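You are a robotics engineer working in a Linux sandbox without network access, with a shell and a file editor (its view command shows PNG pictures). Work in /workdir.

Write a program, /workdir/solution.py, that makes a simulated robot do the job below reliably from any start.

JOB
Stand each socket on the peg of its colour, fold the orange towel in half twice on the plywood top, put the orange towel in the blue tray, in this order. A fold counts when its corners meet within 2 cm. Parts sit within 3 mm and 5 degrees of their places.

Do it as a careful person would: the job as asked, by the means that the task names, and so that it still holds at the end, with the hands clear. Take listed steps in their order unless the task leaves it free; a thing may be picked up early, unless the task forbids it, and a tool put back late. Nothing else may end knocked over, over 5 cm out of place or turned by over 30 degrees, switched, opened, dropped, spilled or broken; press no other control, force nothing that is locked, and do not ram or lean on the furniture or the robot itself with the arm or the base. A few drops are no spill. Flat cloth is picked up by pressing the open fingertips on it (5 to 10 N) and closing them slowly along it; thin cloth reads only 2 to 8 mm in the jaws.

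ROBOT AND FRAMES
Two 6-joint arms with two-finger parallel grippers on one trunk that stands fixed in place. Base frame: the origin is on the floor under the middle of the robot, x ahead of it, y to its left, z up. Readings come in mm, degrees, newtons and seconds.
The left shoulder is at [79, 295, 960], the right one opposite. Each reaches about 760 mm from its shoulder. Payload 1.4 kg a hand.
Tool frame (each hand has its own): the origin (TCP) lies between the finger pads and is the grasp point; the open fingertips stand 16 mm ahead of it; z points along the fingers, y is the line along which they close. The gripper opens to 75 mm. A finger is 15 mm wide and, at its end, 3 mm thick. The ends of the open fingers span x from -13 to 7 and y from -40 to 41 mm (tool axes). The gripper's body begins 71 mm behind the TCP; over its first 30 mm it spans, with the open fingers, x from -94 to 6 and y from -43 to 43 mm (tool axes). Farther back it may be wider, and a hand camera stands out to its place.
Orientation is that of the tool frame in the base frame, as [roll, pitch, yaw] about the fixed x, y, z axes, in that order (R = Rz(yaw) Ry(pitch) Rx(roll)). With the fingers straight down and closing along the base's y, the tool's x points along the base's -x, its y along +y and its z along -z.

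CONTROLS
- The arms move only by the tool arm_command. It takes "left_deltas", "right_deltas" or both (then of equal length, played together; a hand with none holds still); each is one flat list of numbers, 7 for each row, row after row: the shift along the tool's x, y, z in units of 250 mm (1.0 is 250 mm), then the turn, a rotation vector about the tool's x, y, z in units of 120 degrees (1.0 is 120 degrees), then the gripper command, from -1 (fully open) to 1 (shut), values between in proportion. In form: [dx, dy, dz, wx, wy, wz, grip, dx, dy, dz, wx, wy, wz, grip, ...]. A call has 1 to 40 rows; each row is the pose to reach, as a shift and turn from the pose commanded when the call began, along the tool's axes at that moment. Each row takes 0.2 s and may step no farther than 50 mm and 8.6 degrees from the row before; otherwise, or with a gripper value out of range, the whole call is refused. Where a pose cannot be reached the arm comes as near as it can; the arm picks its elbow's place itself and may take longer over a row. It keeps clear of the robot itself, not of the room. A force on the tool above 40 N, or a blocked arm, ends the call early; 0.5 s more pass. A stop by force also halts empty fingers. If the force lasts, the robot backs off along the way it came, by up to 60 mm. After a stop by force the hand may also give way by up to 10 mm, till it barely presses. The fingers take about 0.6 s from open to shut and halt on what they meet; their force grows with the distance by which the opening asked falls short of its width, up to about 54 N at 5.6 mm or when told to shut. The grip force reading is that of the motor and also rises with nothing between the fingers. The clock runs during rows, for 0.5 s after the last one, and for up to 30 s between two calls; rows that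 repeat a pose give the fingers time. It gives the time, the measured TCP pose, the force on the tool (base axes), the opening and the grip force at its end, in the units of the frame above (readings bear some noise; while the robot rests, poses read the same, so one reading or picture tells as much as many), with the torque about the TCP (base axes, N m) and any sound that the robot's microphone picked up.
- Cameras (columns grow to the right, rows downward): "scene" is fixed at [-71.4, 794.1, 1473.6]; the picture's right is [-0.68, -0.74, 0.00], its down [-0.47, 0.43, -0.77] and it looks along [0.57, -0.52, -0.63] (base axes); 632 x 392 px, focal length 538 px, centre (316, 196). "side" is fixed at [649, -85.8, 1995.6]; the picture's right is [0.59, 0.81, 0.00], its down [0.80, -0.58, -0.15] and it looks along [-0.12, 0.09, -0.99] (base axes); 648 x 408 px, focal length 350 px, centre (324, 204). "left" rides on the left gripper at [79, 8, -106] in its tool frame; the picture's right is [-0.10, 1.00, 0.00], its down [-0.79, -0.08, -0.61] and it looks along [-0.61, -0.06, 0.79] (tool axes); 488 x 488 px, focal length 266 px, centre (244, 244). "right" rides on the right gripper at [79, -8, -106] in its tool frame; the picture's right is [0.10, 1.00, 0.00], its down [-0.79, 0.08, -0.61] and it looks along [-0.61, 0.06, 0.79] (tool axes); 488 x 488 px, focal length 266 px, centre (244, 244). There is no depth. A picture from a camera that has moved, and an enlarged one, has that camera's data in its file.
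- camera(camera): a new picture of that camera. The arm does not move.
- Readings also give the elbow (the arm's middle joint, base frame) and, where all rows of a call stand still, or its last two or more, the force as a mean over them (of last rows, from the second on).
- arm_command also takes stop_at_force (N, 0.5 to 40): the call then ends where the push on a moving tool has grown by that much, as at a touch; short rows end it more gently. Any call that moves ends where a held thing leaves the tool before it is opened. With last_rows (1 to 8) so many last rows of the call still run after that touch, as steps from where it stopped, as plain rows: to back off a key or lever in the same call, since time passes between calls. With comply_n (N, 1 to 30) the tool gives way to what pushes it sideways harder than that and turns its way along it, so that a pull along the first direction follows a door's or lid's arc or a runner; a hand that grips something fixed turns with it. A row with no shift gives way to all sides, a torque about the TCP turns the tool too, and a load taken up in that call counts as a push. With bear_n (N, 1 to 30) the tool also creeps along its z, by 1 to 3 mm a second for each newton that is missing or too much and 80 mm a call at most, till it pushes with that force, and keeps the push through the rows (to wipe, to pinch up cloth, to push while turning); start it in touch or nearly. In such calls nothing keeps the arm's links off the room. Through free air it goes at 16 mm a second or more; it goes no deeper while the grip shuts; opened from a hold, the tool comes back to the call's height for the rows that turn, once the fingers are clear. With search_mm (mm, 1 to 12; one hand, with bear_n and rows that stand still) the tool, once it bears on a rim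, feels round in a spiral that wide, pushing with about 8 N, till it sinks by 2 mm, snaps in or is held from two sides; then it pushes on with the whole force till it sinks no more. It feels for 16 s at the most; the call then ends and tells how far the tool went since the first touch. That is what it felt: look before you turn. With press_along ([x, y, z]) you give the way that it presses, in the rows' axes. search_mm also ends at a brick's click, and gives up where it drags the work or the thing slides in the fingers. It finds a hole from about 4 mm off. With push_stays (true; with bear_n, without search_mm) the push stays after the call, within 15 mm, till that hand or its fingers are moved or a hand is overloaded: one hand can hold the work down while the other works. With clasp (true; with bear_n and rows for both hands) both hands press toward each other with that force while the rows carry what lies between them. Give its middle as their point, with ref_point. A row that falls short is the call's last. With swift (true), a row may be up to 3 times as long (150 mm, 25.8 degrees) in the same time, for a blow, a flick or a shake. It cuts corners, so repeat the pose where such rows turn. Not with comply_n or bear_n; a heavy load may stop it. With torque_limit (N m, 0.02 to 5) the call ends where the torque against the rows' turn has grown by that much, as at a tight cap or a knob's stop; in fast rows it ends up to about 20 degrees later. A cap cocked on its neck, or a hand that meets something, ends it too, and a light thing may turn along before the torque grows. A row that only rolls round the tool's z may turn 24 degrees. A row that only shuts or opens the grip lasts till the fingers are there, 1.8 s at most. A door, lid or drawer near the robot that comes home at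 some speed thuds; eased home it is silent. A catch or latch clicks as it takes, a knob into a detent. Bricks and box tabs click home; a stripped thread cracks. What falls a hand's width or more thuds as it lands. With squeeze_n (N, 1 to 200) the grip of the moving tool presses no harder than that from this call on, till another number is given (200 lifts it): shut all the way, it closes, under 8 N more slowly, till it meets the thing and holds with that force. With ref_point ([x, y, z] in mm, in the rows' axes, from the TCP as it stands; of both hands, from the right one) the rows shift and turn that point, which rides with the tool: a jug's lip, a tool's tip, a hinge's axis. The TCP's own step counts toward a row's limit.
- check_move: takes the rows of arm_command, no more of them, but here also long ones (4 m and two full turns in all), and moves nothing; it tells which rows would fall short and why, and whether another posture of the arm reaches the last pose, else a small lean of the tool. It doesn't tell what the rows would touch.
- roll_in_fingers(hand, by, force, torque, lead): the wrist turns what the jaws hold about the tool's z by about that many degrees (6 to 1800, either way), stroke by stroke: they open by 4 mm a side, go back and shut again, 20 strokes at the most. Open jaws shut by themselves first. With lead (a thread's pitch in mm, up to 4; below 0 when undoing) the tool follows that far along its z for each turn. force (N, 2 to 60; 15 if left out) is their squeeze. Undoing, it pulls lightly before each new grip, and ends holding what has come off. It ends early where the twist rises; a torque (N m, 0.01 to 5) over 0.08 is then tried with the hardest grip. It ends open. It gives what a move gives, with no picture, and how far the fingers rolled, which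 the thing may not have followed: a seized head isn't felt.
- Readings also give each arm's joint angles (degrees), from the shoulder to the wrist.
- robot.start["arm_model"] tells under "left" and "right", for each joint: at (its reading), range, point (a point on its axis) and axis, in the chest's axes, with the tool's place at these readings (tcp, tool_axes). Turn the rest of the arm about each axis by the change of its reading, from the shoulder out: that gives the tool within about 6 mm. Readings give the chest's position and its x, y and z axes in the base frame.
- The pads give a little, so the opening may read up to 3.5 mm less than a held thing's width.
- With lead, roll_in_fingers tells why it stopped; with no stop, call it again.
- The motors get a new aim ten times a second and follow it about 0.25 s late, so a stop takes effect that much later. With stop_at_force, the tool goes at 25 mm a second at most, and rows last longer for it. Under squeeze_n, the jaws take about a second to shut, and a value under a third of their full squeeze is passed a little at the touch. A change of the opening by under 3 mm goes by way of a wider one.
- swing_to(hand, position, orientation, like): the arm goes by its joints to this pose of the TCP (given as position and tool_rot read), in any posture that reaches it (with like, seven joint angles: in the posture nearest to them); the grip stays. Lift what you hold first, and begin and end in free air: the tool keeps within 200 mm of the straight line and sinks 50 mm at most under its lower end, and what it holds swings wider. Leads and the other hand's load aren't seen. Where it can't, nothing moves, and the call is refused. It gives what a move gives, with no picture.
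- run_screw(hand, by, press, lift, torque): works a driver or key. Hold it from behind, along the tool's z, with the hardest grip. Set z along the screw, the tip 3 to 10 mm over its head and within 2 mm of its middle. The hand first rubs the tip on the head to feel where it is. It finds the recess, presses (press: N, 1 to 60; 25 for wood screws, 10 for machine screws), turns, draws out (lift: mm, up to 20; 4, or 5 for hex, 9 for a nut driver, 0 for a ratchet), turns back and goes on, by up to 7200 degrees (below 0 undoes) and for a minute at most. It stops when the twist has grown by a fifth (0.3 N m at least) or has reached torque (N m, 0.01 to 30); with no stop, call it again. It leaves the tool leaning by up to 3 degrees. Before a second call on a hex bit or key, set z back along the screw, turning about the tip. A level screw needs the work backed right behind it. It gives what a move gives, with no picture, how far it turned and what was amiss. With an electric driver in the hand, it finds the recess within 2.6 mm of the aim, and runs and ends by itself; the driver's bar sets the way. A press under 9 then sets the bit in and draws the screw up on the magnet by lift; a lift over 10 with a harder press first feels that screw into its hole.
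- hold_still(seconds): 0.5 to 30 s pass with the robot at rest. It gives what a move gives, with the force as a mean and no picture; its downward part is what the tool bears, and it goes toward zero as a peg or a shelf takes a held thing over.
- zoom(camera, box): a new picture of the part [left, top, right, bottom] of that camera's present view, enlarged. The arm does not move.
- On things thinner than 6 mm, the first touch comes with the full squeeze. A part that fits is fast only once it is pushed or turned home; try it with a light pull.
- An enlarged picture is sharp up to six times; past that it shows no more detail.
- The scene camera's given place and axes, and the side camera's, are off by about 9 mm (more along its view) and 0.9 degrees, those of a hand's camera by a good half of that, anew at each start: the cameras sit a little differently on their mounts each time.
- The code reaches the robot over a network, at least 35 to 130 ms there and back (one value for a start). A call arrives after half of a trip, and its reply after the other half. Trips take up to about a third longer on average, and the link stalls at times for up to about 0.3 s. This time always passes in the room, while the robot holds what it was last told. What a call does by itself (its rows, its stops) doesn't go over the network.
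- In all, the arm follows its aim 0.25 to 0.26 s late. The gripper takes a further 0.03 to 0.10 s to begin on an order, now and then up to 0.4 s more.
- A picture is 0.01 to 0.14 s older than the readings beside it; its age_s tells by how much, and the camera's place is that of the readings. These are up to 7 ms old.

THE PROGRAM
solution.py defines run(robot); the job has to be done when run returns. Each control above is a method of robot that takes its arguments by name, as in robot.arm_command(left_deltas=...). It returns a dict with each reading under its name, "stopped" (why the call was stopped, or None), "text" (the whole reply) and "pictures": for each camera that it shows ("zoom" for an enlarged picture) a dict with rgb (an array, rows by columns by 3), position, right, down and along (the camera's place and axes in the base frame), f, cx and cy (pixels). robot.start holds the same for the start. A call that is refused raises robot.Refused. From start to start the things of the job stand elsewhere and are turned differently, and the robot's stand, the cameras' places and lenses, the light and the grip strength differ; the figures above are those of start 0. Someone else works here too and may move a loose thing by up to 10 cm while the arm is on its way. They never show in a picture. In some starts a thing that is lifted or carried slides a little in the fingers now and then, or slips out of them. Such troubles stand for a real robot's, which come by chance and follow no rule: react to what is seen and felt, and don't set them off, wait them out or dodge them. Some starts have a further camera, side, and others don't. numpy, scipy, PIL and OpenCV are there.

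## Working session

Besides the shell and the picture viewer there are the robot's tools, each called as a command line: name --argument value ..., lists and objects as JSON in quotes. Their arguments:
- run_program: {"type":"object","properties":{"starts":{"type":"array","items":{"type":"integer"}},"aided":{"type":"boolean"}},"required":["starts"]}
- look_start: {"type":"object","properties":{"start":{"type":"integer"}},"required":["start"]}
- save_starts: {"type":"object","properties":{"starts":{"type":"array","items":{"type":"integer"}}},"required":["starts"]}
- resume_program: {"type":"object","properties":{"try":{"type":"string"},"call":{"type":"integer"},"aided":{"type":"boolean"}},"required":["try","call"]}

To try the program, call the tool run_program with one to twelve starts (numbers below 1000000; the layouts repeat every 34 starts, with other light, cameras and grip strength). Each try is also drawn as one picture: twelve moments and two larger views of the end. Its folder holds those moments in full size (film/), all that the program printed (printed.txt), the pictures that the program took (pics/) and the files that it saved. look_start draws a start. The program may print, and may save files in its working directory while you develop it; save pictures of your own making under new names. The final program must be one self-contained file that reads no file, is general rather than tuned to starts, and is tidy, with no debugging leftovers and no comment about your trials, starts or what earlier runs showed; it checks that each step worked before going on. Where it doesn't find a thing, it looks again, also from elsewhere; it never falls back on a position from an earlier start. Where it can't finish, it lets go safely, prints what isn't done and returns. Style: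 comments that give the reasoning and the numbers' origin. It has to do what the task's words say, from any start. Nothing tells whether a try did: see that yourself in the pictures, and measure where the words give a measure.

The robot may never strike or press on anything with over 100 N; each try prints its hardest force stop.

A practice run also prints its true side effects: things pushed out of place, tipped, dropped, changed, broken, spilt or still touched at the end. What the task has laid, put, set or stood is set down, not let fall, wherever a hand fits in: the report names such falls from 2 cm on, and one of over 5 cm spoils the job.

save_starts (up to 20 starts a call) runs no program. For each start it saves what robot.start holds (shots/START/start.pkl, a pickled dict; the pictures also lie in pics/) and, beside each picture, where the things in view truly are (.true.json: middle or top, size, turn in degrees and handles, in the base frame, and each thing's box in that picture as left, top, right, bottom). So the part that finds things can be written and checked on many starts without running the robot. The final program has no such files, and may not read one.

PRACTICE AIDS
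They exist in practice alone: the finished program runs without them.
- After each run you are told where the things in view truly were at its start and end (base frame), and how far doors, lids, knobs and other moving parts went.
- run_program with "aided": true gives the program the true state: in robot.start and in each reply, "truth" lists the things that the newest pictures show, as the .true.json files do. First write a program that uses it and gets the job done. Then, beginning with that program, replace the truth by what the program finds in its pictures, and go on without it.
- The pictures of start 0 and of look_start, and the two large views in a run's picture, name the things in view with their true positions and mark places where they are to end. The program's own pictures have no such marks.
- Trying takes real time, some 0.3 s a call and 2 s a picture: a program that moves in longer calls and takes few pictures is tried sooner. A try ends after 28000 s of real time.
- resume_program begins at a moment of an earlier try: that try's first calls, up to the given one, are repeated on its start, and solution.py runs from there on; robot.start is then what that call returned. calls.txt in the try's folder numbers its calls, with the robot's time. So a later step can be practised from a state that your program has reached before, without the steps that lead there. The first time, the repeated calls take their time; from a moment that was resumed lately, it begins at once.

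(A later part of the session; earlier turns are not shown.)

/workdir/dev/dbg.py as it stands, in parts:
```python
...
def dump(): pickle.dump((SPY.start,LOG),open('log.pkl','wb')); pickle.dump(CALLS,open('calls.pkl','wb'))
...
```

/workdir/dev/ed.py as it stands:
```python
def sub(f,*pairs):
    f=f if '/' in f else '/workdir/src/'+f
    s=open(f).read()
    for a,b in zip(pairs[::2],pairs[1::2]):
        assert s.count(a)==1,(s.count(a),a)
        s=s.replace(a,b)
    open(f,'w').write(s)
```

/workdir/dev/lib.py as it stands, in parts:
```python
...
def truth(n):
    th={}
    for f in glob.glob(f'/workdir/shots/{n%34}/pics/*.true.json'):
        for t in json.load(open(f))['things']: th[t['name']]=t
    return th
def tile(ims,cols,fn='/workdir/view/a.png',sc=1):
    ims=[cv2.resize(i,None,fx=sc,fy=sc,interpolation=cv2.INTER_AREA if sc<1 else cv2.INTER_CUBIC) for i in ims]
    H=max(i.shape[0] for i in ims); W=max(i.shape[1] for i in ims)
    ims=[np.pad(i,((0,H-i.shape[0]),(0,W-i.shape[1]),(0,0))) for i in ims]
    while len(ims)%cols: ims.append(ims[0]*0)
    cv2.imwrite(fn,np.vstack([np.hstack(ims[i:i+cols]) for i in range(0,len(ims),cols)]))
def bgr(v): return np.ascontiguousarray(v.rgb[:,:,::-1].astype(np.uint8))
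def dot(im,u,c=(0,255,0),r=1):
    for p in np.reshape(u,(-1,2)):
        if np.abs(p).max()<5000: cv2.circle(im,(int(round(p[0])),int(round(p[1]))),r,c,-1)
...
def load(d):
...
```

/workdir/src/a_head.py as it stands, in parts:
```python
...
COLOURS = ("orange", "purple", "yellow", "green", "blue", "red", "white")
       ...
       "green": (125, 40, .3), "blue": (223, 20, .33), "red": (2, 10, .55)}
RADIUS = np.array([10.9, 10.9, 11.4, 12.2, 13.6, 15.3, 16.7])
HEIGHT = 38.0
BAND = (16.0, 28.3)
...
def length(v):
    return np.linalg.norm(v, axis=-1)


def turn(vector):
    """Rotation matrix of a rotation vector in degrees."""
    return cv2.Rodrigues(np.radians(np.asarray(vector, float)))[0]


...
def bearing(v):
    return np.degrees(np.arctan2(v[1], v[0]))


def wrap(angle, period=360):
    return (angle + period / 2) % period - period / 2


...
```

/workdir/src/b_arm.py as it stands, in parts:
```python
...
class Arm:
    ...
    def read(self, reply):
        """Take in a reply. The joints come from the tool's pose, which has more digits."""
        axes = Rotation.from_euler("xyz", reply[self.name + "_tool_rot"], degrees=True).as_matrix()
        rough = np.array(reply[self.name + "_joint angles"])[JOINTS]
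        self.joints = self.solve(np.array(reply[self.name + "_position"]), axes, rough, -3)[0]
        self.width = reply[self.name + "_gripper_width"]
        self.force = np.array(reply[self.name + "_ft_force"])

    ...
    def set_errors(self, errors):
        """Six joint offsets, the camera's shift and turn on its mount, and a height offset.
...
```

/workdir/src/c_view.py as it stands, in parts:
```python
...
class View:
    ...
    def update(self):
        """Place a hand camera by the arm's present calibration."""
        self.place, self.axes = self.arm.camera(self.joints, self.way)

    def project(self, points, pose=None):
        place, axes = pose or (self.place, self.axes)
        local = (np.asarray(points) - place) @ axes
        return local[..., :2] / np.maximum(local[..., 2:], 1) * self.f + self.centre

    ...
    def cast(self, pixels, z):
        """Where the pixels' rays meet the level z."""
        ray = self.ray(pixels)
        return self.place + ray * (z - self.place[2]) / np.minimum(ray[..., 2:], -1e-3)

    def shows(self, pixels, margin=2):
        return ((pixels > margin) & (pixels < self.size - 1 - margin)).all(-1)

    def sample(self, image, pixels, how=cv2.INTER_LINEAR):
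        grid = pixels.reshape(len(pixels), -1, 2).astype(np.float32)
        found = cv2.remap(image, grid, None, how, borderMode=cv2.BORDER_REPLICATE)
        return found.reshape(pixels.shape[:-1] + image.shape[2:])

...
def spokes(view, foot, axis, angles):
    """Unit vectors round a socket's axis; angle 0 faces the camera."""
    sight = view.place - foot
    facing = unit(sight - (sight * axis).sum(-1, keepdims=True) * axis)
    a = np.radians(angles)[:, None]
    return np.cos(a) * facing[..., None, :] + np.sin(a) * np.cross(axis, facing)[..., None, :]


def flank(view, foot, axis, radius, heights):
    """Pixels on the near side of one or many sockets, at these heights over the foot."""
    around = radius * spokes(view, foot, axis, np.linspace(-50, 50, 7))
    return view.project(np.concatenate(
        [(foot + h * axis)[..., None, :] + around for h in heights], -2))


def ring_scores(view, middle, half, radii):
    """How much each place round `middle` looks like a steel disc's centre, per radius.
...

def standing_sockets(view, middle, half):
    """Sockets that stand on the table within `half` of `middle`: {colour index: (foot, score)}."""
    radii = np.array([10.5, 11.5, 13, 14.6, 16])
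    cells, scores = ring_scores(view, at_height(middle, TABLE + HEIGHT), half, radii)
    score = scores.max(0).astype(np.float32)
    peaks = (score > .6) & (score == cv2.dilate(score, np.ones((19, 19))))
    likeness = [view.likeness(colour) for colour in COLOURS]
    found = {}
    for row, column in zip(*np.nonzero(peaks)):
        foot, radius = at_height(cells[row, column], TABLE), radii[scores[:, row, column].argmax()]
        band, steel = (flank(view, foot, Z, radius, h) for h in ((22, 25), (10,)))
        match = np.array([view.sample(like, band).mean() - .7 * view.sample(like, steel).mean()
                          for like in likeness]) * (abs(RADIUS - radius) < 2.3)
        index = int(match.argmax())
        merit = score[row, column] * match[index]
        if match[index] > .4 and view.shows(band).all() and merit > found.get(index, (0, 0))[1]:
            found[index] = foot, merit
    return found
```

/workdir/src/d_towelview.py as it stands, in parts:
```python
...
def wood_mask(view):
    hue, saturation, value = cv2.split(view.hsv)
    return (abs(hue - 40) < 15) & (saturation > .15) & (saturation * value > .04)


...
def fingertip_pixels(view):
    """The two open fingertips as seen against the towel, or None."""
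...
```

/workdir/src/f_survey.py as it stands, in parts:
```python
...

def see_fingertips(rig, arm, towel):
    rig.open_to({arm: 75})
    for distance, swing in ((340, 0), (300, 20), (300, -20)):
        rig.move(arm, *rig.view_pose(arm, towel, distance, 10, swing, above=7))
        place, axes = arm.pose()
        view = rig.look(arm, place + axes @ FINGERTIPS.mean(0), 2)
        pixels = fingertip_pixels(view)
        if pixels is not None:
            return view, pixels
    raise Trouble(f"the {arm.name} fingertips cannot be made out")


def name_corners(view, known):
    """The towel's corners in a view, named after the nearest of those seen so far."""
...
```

```bash
cd /workdir && grep -H " cal " runs/013*/out.txt | cut -c15-150; cat > dev/c9.py <<'E'
exec(open('/workdir/dev/lib.py').read())
start,arms,V=load('012_start36'); arm=arms['right']; arm.set_errors(np.zeros(13))
V=[v for v in V if v.arm is arm][:8]; [v.update() for v in V]
ims=[]; known=[]
for v in V:
    im=bgr(v)
    if v.f>400: dot(im,fingertip_pixels(v),r=3)
    else:
        s=name_corners(v,known); dot(im,list(s.values()),r=4); print({k[1]:v.cast(p,736)[:2].astype(int).tolist() for k,p in s.items()})
    ims.append(im[:330])
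tile(ims,4,sc=.7)
E
python3 dev/c9.py; grep " cal " runs/012_start36/out.txt
```

```text
34/out.txt:44 cal [3, 3, 3, 2, 0, 1, 1] [ 0.  -0.   0.   1.4 -0.3 -3.8 -0.5  1.3  3.3 -0.  -0.1 -0.1 -0.4] 0.49
36/out.txt:42 cal [3, 2, 2, 2, 2, 1, 1] [-0.  -0.1  0.1  3.5  0.5  4.3 -7.   1.8  4.2 -0.1 -0.   0.3 -3.3] 1.04
39/out.txt:42 cal [3, 2, 3, 2, 1, 1, 1] [-0.   0.1  0.1  5.2 -1.  -2.6 -2.7 -2.9 -0.8 -0.1 -0.2  0.1 -1.1] 0.71
40/out.txt:41 cal [2, 2, 2, 2, 3, 1, 2] [-0.  -0.1  0.  -0.9  0.7 -0.5 -9.2  3.1  6.1  0.   0.1  0.  -0.5] 0.55
43/out.txt:41 cal [3, 2, 1, 3, 3, 2, 1] [ 0.  -0.1 -0.   1.4 -0.3 -2.6 -2.7  1.5  3.5  0.1  0.   0.  -1.5] 0.77
45/out.txt:41 cal [3, 3, 3, 2, 1, 1, 1] [-0.  -0.1 -0.1  0.2  1.2 -1.4 -4.2  6.5  4.5 -0.1 -0.1 -0.2 -1.2] 0.49
46/out.txt:41 cal [1, 2, 3, 2, 3, 1, 2] [-0.  -0.1  0.1 -4.1  0.9  1.5 -4.9 -3.7 -0.1 -0.1 -0.4  0.1  0.3] 0.48
47/out.txt:42 cal [2, 2, 3, 3, 3, 1, 1] [-0.   0.2  0.1  0.4 -1.9 -2.9 -4.5  2.3  3.5  0.2  0.1 -0.4 -0.5] 0.68
53/out.txt:46 cal [2, 2, 3, 2, 1, 1, 2] [ 0.   0.   0.1 -0.1  2.   4.1 -4.5  0.8  6.5 -0.1 -0.1 -0.1 -0.9] 0.68
59/out.txt:41 cal [1, 2, 3, 2, 1, 1, 1] [-0.  -0.   0.1  3.6 -1.6  3.6 -3.5  2.7 -0.4 -0.2 -0.2  0.  -3.2] 0.61
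64/out.txt:41 cal [2, 3, 2, 2, 2, 1, 2] [ 0.  -0.  -0.   3.1 -1.8  0.3  2.3  3.  -3.6  0.3  0.2 -0.  -0.6] 0.52
65/out.txt:42 cal [1, 3, 2, 3, 2, 2, 1] [-0.  -0.   0.1  1.   2.   0.7  3.1 -0.6  0.3 -0.4  0.5  0.3 -1.1] 0.71
{0: [717, 284], 1: [381, 180]}
{2: [779, -125], 0: [712, 266]}
{2: [789, -120], 1: [378, 187]}
{2: [773, -117], 3: [436, -183]}
{2: [834, -107], 3: [440, -186]}
{3: [425, -188]}
{3: [439, -179]}
161 cal [2, 2, 2, 2, 2, 1, 1] [ -0.   -0.1   0.    3.    0.5   4.5 -12.1  -0.9  13.3   0.    0.2  -0.1  -4.4] 1.86
```

View /workdir/view/a.png

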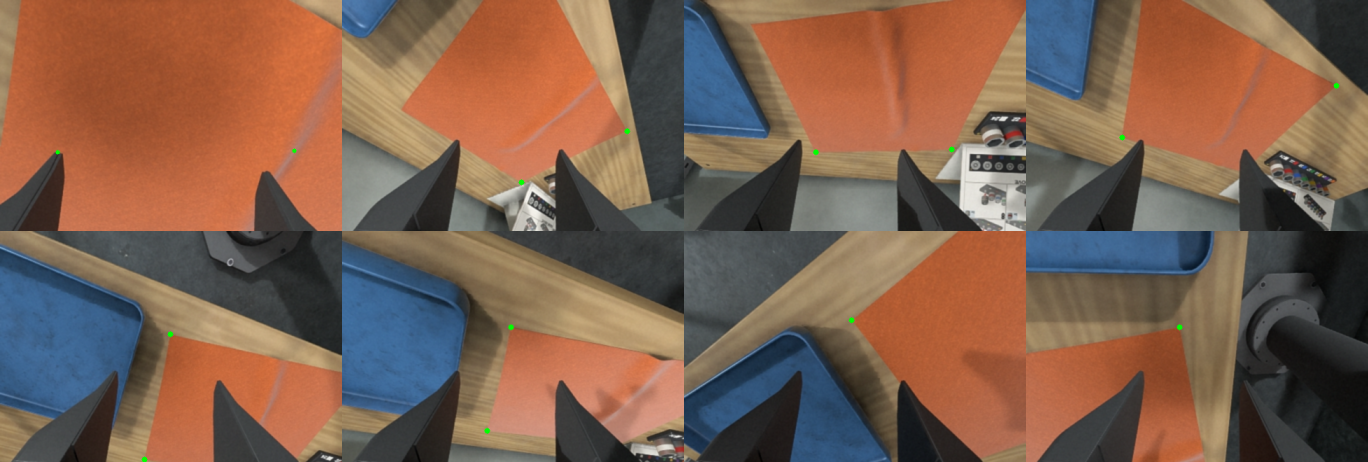

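```bash
cd /workdir && python3 - <<'E'
exec(open('/workdir/dev/ed.py').read())
sub('f_survey.py','''    for distance, swing in ((340, 0), (300, 20), (300, -20)):
''','''    seen = []
    for distance, swing in ((340, 0), (310, 15), (310, -15), (280, 30), (280, -30), (260, 0)):
''','''        if pixels is not None:
            return view, pixels
''','''        if pixels is not None:
            if any(abs(pixels - view.centre - earlier).max() < 2.5 for earlier in seen):
                return view, pixels
            seen.append(pixels - view.centre)
''','''def see_fingertips(rig, arm, towel):
''','''def see_fingertips(rig, arm, towel):
    """The fingertips against the towel. Two views must agree, as a sheen can look like one."""
''')
s=open('src/c_view.py').read()
s=s[:s.index('def standing_sockets')]+'''def band_match(view, index, band, bare):
    """From 0 to 1: how well the pixels `band` show this band, and the pixels `bare` do not."""
    if COLOURS[index] == "white":       # shade tints it, but it stays twice as pale as the steel
        band, bare = (np.percentile(view.sample(view.rgb.min(2), pixels), 30, -1) for pixels in (band, bare))
        return np.clip((band / (bare + 1) - 1.2) / .5, 0, 1)
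    likeness = view.likeness(COLOURS[index])
    return np.clip(view.sample(likeness, band).mean(-1) - .7 * view.sample(likeness, bare).mean(-1), 0, 1)


def standing_sockets(view, middle, half):
    """Sockets that stand within `half` of `middle`, on its level: {colour index: (foot, score)}."""
    radii = np.array([10.5, 11.5, 13, 14.6, 16])
    cells, scores = ring_scores(view, middle + HEIGHT * Z, half, radii)
    score = scores.max(0).astype(np.float32)
    peaks = (score > .6) & (score == cv2.dilate(score, np.ones((19, 19))))
    found = {}
    for row, column in zip(*np.nonzero(peaks)):
        foot, radius = cells[row, column] - HEIGHT * Z, radii[scores[:, row, column].argmax()]
        band, bare = (flank(view, foot, Z, radius, h) for h in ((22, 25), (10,)))
        match, index = max((band_match(view, k, band, bare), k) for k in range(len(COLOURS))
                           if abs(RADIUS[k] - radius) < 2.3)
        merit = score[row, column] * match
        if match > .4 and view.shows(band).all() and merit > found.get(index, (0, 0))[1]:
            found[index] = foot, merit
    return found


def lying_socket(view, index, middle, reach):
    """The likeliest socket on its side within `reach` of `middle`: foot, axis and score.

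    Bare steel runs from the band to both ends and no farther; the longer part is the foot.
    """
    radius = RADIUS[index]
    grey = (np.clip((view.rgb[..., 2] / (view.rgb[..., 0] + 1) - .72) / .12, 0, 1)
            * np.clip((view.hsv[..., 2] - .15) / .1, 0, 1))

    def grid(centre, half, step):
        steps = np.arange(-half, half + .1, step)
        return centre + np.stack(np.meshgrid(steps, steps, [0]), -1).reshape(-1, 3)

    def best_of(bands, headings):
        axes = np.tile([turn(heading * Z) @ X for heading in headings], (len(bands), 1))
        feet = np.repeat(bands, len(headings), 0) - np.mean(BAND) * axes
        band, bare, beyond = (flank(view, feet, axes, radius, heights)
                              for heights in ((17.5, 27), (2, 14, 30, 36), (-4, 42)))
        scores = (band_match(view, index, band, bare) * view.shows(beyond).all(-1)
                  * (view.sample(grey, bare).mean(-1) - view.sample(grey, beyond).mean(-1)))
        best = scores.argmax()
        return feet[best], axes[best], scores[best]
    bands = grid(middle + radius * Z, reach, 3)
    bands = bands[view.sample(view.likeness(COLOURS[index]), view.project(bands)) > .5]
    if not len(bands):
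        return None, None, 0
    foot, axis, _ = max((best_of(bands[k:k + 500], range(0, 360, 20)) for k in range(0, len(bands), 500)),
                        key=lambda found: found[2])
    return best_of(grid(foot + np.mean(BAND) * axis, 3, 1), range(0, 360, 4))


'''
open('src/c_view.py','w').write(s)
E
cat > dev/s4.py <<'E'
exec(open('/workdir/dev/lib.py').read())
import time
np.set_printoptions(precision=1)
start,arms,V=load('012_start43')
T=truth(43)['plywood top']['top']; mid=np.array([T[0]-140,T[1]+380,735.])
for v in V:
    if v.n in(37,39,41,45,47,111,113,115,121,123,156,158,160,166,168):
        t0=time.time(); out=[]
        for k in range(7):
            f,a,s=lying_socket(v,k,mid,180); t=v.l['truth'][COLOURS[k]+' banded socket']
            out.append('%s%.2f'%('*' if t['tilt']>45 else '',s)+(f' {(f+19*a-t["centre"])[:2]} {bearing(a):.0f}' if s>.2 else ''))
        print(v.n,' | '.join(out),'%.1fs'%(time.time()-t0))
from collections import Counter
C=Counter()
for d in sorted(glob.glob('runs/012*')):
    L=open(d+'/out.txt').read().split('\n'); n=[int(l.split()[0]) for l in L if 'survey' in l]
    if not n: continue
    start,arms,V=load(d[5:]); T=truth(int(d[-2:]))['plywood top']['top']
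    best={}
    for v in V:
        if v.n in(n[0]-2,n[0]):
            for k,(f,s) in standing_sockets(v,np.array([T[0]-140,T[1]+380,735.]),(160,300)).items():
                e=length(f+19*Z-v.l['truth'][COLOURS[k]+' banded socket']['centre'])
                if e>15: print('false',d,k,s,e)
                else: best[k]=max(best.get(k,0),s)
    print(d[-2:],np.array([best.get(k,0) for k in range(7)]))
E
python3 dev/s4.py
```

```text
37 *0.63 [0.6 1.3] 120 | 0.19 | 0.03 | 0.19 | 0.10 | 0.04 | 0.59 [216.9 -71.3] -12 0.4s
39 *0.43 [0.8 1.4] 124 | 0.21 [160.9  14.7] 156 | 0.08 | 0.17 | 0.15 | -0.00 | 0.72 [222.1 -30.8] -176 0.3s
41 *0.33 [-0.9  3.7] 132 | 0.19 | 0.00 | 0.16 | 0.14 | 0.09 | 0.40 [210.9   7. ] 0 0.3s
45 *0.00 | 0.00 | 0.00 | 0.00 | 0.16 | 0.04 | 0.37 [ 214.  -291.1] -16 0.2s
47 *0.40 [1.4 3.2] 116 | 0.24 [158.1   8. ] 180 | 0.11 | 0.20 [ 53.1 -33. ] 180 | 0.20 | 0.06 | 0.21 [  77.1 -112.9] -92 0.4s
111 *0.49 [-0.2  0.4] 124 | 0.24 [9.  8.1] -160 | 0.07 | *0.81 [ 0.2 -0.9] 112 | 0.07 | 0.04 | 0.63 [216.9 -69.7] 12 0.3s
113 *0.32 [-1.2  0.4] 124 | 0.23 [9.1 0.2] -176 | 0.08 | *0.74 [0.4 1.2] 116 | 0.17 | -0.00 | 0.69 [222.1 -30.8] -176 0.3s
115 *0.22 [-1.2 -1.1] 104 | 0.00 | 0.00 | *0.29 [-1.2  1.1] -104 | 0.16 | 0.08 | 0.47 [ 59.5 -81.9] -80 0.3s
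121 *0.24 [2.4 3.2] 116 | 0.19 | 0.08 | *0.87 [-0.6  0.2] 116 | 0.17 | 0.05 | 0.41 [161.  -74.9] -20 0.4s
123 *0.10 | 0.22 [3.6 4.2] 64 | 0.08 | *0.81 [0.2 1.1] 112 | 0.11 | 0.03 | 0.34 [167.9 -85.5] -128 0.7s
156 *0.50 [-1.2  0.4] 124 | 0.32 [10.4  5. ] -140 | 0.05 | *0.81 [0.2 0.1] 112 | 0.23 [ 3.  -0.9] -160 | 0.08 | 0.52 [216.9 -30.4] 8 0.4s
158 *0.33 [-0.2  1.4] 124 | 0.25 [-34.9  11.2] -176 | 0.07 | *0.74 [1.4 1.2] 116 | 0.21 [ 6.1 -7. ] 180 | 0.00 | 0.68 [223.1 -29. ] 180 0.3s
160 *0.23 [-0. -1.] 108 | 0.08 | 0.00 | *0.48 [2.3 2.1] -96 | 0.25 [13.7 -2.3] -148 | 0.05 | 0.50 [219.9  -9.6] -8 0.3s
166 *0.33 [0.4 2.2] 116 | 0.22 [-40.1   7.2] -4 | 0.08 | *0.86 [-0.8  0.1] 112 | 0.19 | 0.05 | 0.63 [ 163.6 -197.2] -64 0.4s
168 *0.07 | 0.21 [3.6 5.2] 64 | 0.08 | *0.85 [-0.8  1.1] 112 | 0.15 | 0.09 | 0.42 [ 166.8 -226.5] 152 0.8s
34 [1.  0.8 0.8 0.7 0.  0.8 1. ]
36 [0.9 0.9 0.  1.  0.6 0.8 1. ]
39 [1.  0.8 0.9 0.  0.7 1.  1. ]
40 [1.  0.9 1.  0.9 0.4 0.8 0.6]
43 [1.  1.  0.8 1.  0.4 0.4 1. ]
45 [1.  0.9 1.  1.  0.4 0.9 0.9]
46 [1.  0.8 0.9 1.  0.8 0.4 1. ]
47 [1.  0.8 0.9 0.9 0.  0.8 1. ]
53 [1.  0.7 0.9 0.9 0.5 0.7 0.9]
59 [1.  0.9 1.  0.7 0.9 0.8 1. ]
65 [1.  0.6 1.  1.  0.  0.9 1. ]
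```

```bash
cd /workdir && cat > dev/s5.py <<'E'
exec(open('/workdir/dev/lib.py').read())
from multiprocessing import Pool
def one(d):
    L=open(d+'/out.txt').read().split('\n'); n=[int(l.split()[0]) for l in L if 'survey' in l or ' seat ' in l]
    if not n: return []
    start,arms,V=load(d[5:]); out=[]
    for v in V:
        if not n[0]-2<=v.n<=n[-1]: continue
        for k in range(7):
            t=v.l['truth'][COLOURS[k]+' banded socket']; f=np.array(t['centre'])-19*Z
            if t['tilt'] or abs(f[2]-735)>1 or not v.shows(v.project(f+30*Z),12): continue
            cells,sc=ring_scores(v,f+38*Z,(14,14),[RADIUS[k]-.6])
            if sc.max()<.75: continue
            f=cells.reshape(-1,3)[sc.argmax()]-38*Z
            band,bare=(flank(v,f,Z,RADIUS[k]-.6,h) for h in((22,25),(10,)))
            if not v.shows(bare).all(): continue
            px=length(band[3]-bare[3])
            out.append([int(d[-2:]),v.n,k,px,band_match(v,k,band,bare),*np.median(v.sample(v.rgb,band),0),*np.median(v.sample(v.rgb,bare),0)])
    return out
with Pool(2) as p: D=np.array(sum(p.map(one,sorted(glob.glob('runs/012*'))),[]))
pickle.dump(D,open('dev/bands.pkl','wb'))
for k in range(7):
    d=D[(D[:,2]==k)&(D[:,3]>4)]; r=np.log((d[:,5:8]+5)/(d[:,8:11]+5)); c=np.c_[r[:,0]-r[:,1],r[:,2]-r[:,1],r[:,1]]
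    h=cv2.cvtColor((d[None,:,5:8]/255).astype(np.float32),cv2.COLOR_RGB2HSV)[0]; h[:,0]=wrap(h[:,0]-[22,280,46,125,223,2,40][k])
    print(COLOURS[k],len(d),np.percentile(d[:,4],[2,10,50]),'R-G',np.percentile(c[:,0],[2,50,98]),'B-G',np.percentile(c[:,1],[2,50,98]),'G',np.percentile(c[:,2],[2,50,98]),'hue',np.percentile(h[:,0],[2,50,98]).round(),'sat',np.percentile(h[:,1],[2,50,98]))
E
python3 dev/s5.py
```

```text
orange 26 [0.75 0.83 1.  ] R-G [0.29 0.49 0.61] B-G [-1.08 -0.67 -0.22] G [-0.34 -0.06  0.37] hue [-1.  1.  3.] sat [0.69 0.82 0.91]
purple 41 [0.38 0.52 0.97] R-G [0.17 0.4  0.51] B-G [0.48 0.84 1.05] G [-0.72 -0.45 -0.24] hue [-8. -1. 47.] sat [0.33 0.54 0.61]
yellow 38 [0.43 0.66 0.98] R-G [0.01 0.08 0.14] B-G [-1.6  -1.06 -0.22] G [-0.02  0.27  0.56] hue [-7. -1.  3.] sat [0.61 0.81 0.91]
green 48 [0.43 0.58 0.99] R-G [-1.01 -0.7  -0.22] B-G [-0.48 -0.38 -0.14] G [-0.29  0.08  0.32] hue [-45.  -3.  10.] sat [0.36 0.52 0.62]
blue 46 [0.   0.03 0.62] R-G [-0.62 -0.21 -0.03] B-G [0.16 0.57 0.86] G [-0.46 -0.28  0.03] hue [-17.   8. 143.] sat [0.05 0.33 0.72]
red 58 [0.11 0.37 0.76] R-G [0.16 0.71 1.17] B-G [-0.1  -0.05  0.08] G [-0.91 -0.55 -0.07] hue [ 2.  7. 14.] sat [0.51 0.73 0.83]
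white 54 [0.02 0.68 1.  ] R-G [-0.12 -0.09 -0.02] B-G [0.08 0.15 0.22] G [0.15 0.46 0.91] hue [-14.  -2. 100.] sat [0.02 0.13 0.32]
```

```bash
cd /workdir && python3 - <<'E'
exec(open('/workdir/dev/ed.py').read())
s=open('src/c_view.py').read()
s=s[:s.index('def band_match')]+'''def paler(view, band, bare):
    """From 0 to 1: whether the pixels `band` are white, that is, far paler than the steel."""
    band, bare = (np.percentile(view.sample(view.rgb, pixels).min(-1), 30, -1) for pixels in (band, bare))
    return np.clip((band / (bare + 1) - 1.2) / .5, 0, 1)


def band_matches(view, band, bare):
    """From 0 to 1 for each colour: how well it fits the band of a standing socket.

    Light from the wood tints band and steel alike, so their ratio keeps the band's colour.
    """
    red, green, blue = np.log((np.median(view.sample(view.rgb, band), 0) + 5)
                              / (np.median(view.sample(view.rgb, bare), 0) + 5))
    tint = np.array([red - green, blue - green])
    coloured = np.clip((length(tint) - .15 - .3 * max(green, 0)) / .2, 0, 1)
    nearness = np.clip(1.5 - abs(wrap(bearing(tint) - BAND_TINT)) / 20, 0, 1)
    return np.r_[coloured * nearness, (1 - coloured) * paler(view, band, bare)]


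def standing_sockets(view, middle, half):
    """Sockets that stand within `half` of `middle`, on its level: {colour index: (foot, score)}."""
    radii = np.array([10.5, 11.5, 13, 14.6, 16])
    cells, scores = ring_scores(view, middle + HEIGHT * Z, half, radii)
    score = scores.max(0).astype(np.float32)
    peaks = (score > .6) & (score == cv2.dilate(score, np.ones((19, 19))))
    found = {}
    for row, column in zip(*np.nonzero(peaks)):
        foot, radius = cells[row, column] - HEIGHT * Z, radii[scores[:, row, column].argmax()]
        band, bare = (flank(view, foot, Z, radius, h) for h in ((22, 25), (10,)))
        match = band_matches(view, band, bare) * (abs(RADIUS - radius) < 2.3)
        index = int(match.argmax())
        merit = score[row, column] * match[index] * min(1, length(band[3] - bare[3]) / 5)   # 0 from above
        if match[index] > .4 and view.shows(bare).all() and merit > found.get(index, (0, .2))[1]:
            found[index] = foot, merit
    return found


def lying_socket(view, index, middle, reach):
    """The likeliest socket on its side within `reach` of `middle`: foot, axis and score.

    Bare steel runs from the band to both ends, the longer part to the foot; wood is all round.
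    """
    radius, wood = RADIUS[index], wood_mask(view).astype(np.float32)
    blur = np.clip(2.5 * length(middle - view.place) / view.f, 1.5, 4.5)       # mm
    likeness = view.likeness(COLOURS[index])
    grey = np.clip((view.rgb[..., 2] / (view.rgb[..., 0] + 1) - .72) / .12, 0, 1)

    def grid(centre, half, step):
        steps = np.arange(-half, half + .1, step)
        return centre + np.stack(np.meshgrid(steps, steps, [0]), -1).reshape(-1, 3)

    def best_of(bands, headings):
        axes = np.tile([turn(heading * Z) @ X for heading in headings], (len(bands), 1))
        feet = np.repeat(bands, len(headings), 0) - np.mean(BAND) * axes
        band, bare, beyond = (flank(view, feet, axes, radius, heights) for heights in (
            (BAND[0] + blur, BAND[1] - blur), (blur, BAND[0] - blur, BAND[1] + blur, HEIGHT - blur),
            (-2 - blur, HEIGHT + 2 + blur)))
        beside = view.project((feet + np.mean(BAND) * axes)[:, None]
                              + (radius + 2 + blur) * spokes(view, feet, axes, [-90, 90]))
        match = paler(view, band, bare) if COLOURS[index] == "white" else view.sample(likeness, band).mean(-1)
        around = (view.sample(wood, beyond).mean(-1) * 2 + view.sample(wood, beside).mean(-1)) / 3
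        scores = match * view.sample(grey, bare).mean(-1) ** 2 * around ** 2 * view.shows(beyond).all(-1)
        best = scores.argmax()
        return feet[best], axes[best], scores[best]
    bands = grid(middle + radius * Z, reach, 3)
    near_wood = cv2.blur(wood, (int(60 * view.f / length(middle - view.place)),) * 2) > .3
    bands = bands[view.sample(likeness * near_wood, view.project(bands)) * view.shows(view.project(bands)) > .5]
    if not len(bands):
        return None, None, 0
    foot, axis, _ = best_of(bands[::len(bands) // 600 + 1], range(0, 360, 20))
    return best_of(grid(foot + np.mean(BAND) * axis, 3, 1), range(0, 360, 4))


'''
open('src/c_view.py','w').write(s)
sub('a_head.py','RADIUS = ','BAND_TINT = np.array([-54, 65, -86, -151, 112, -4])\nRADIUS = ')
E
python3 dev/s4.py
```

```text
37 *0.97 [0.6 1.3] 120 | 0.22 [ 1. -0.] -108 | 0.00 | 0.19 | 0.10 | 0.02 | 0.41 [218.  -49.9] -160 0.2s
39 *0.77 [0.8 1.4] 124 | 0.12 | 0.05 | 0.11 | 0.09 | 0.00 | 0.39 [222.1 -50.8] -176 0.2s
41 *0.78 [2.6 3.3] 120 | 0.22 [-0.   2.1] -160 | 0.00 | 0.10 | 0.08 | 0.04 | 0.51 [-28.4 -74.7] 120 0.3s
45 *0.00 | 0.00 | 0.00 | 0.00 | 0.11 | 0.03 | 0.19 0.2s
47 *0.33 [1.4 2.2] 116 | 0.10 | 0.04 | 0.08 | 0.09 | 0.04 | 0.16 0.2s
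111 *0.79 [-0.2  0.4] 124 | 0.14 | 0.06 | *0.84 [ 2.2 -1.9] 112 | 0.11 | 0.02 | 0.30 [ 184.  -111.1] -16 0.2s
113 *0.57 [-0.2  1.4] 124 | 0.14 | 0.05 | *0.83 [1. 1.] 108 | 0.09 | 0.00 | 0.39 [221.1 -37.8] -176 0.3s
115 *0.54 [0.8 2.4] 124 | 0.00 | 0.00 | *0.36 [2.5 0.9] 100 | 0.08 | 0.04 | 0.25 [ -37.9 -222.8] -176 0.2s
121 *0.12 | 0.10 | 0.08 | *0.91 [0.2 0.1] 112 | 0.09 | 0.04 | 0.20 [167.1 -95.5] 52 0.2s
123 *0.15 | 0.13 | 0.12 | *0.85 [ 0.4 -0.8] 116 | 0.10 | 0.04 | 0.39 [  66.3 -303.2] 136 0.2s
156 *0.76 [-0.2  1.4] 124 | 0.16 | 0.06 | *0.82 [ 1. -1.] 108 | 0.08 | 0.03 | 0.42 [217.  -47.9] -160 0.3s
158 *0.58 [0.8 1.4] 124 | 0.13 | 0.06 | *0.87 [2.2 1.1] 112 | 0.07 | 0.00 | 0.39 [223.1 -49.8] -176 0.3s
160 *0.55 [1.6 2.3] 120 | 0.06 | 0.00 | *0.37 [-0.  2.] -108 | 0.11 | 0.02 | 0.26 [ 57.9 -97.7] -48 0.2s
166 *0.34 [0.4 1.2] 116 | 0.10 | 0.08 | *0.92 [-0.8  1.1] 112 | 0.09 | 0.04 | 0.20 0.2s
168 *0.15 | 0.13 | 0.12 | *0.82 [0.4 0.2] 116 | 0.10 | 0.04 | 0.35 [175.6 -90.7] 120 0.2s
34 [1.  1.  1.  1.  0.7 1.  1. ]
36 [0.9 1.  0.  1.  1.  1.  1. ]
39 [1. 1. 1. 0. 1. 1. 1.]
40 [1.  1.  1.  1.  0.8 1.  0.6]
43 [1.  1.  0.9 1.  1.  0.9 1. ]
45 [1.  0.9 1.  1.  0.8 1.  0.9]
46 [1.  0.9 1.  1.  1.  1.  1. ]
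47 [0.8 0.9 1.  1.  0.9 1.  1. ]
53 [1.  1.  1.  1.  1.  1.  0.9]
59 [1. 1. 1. 1. 1. 1. 1.]
65 [1.  1.  1.  1.  0.7 1.  0.9]
```

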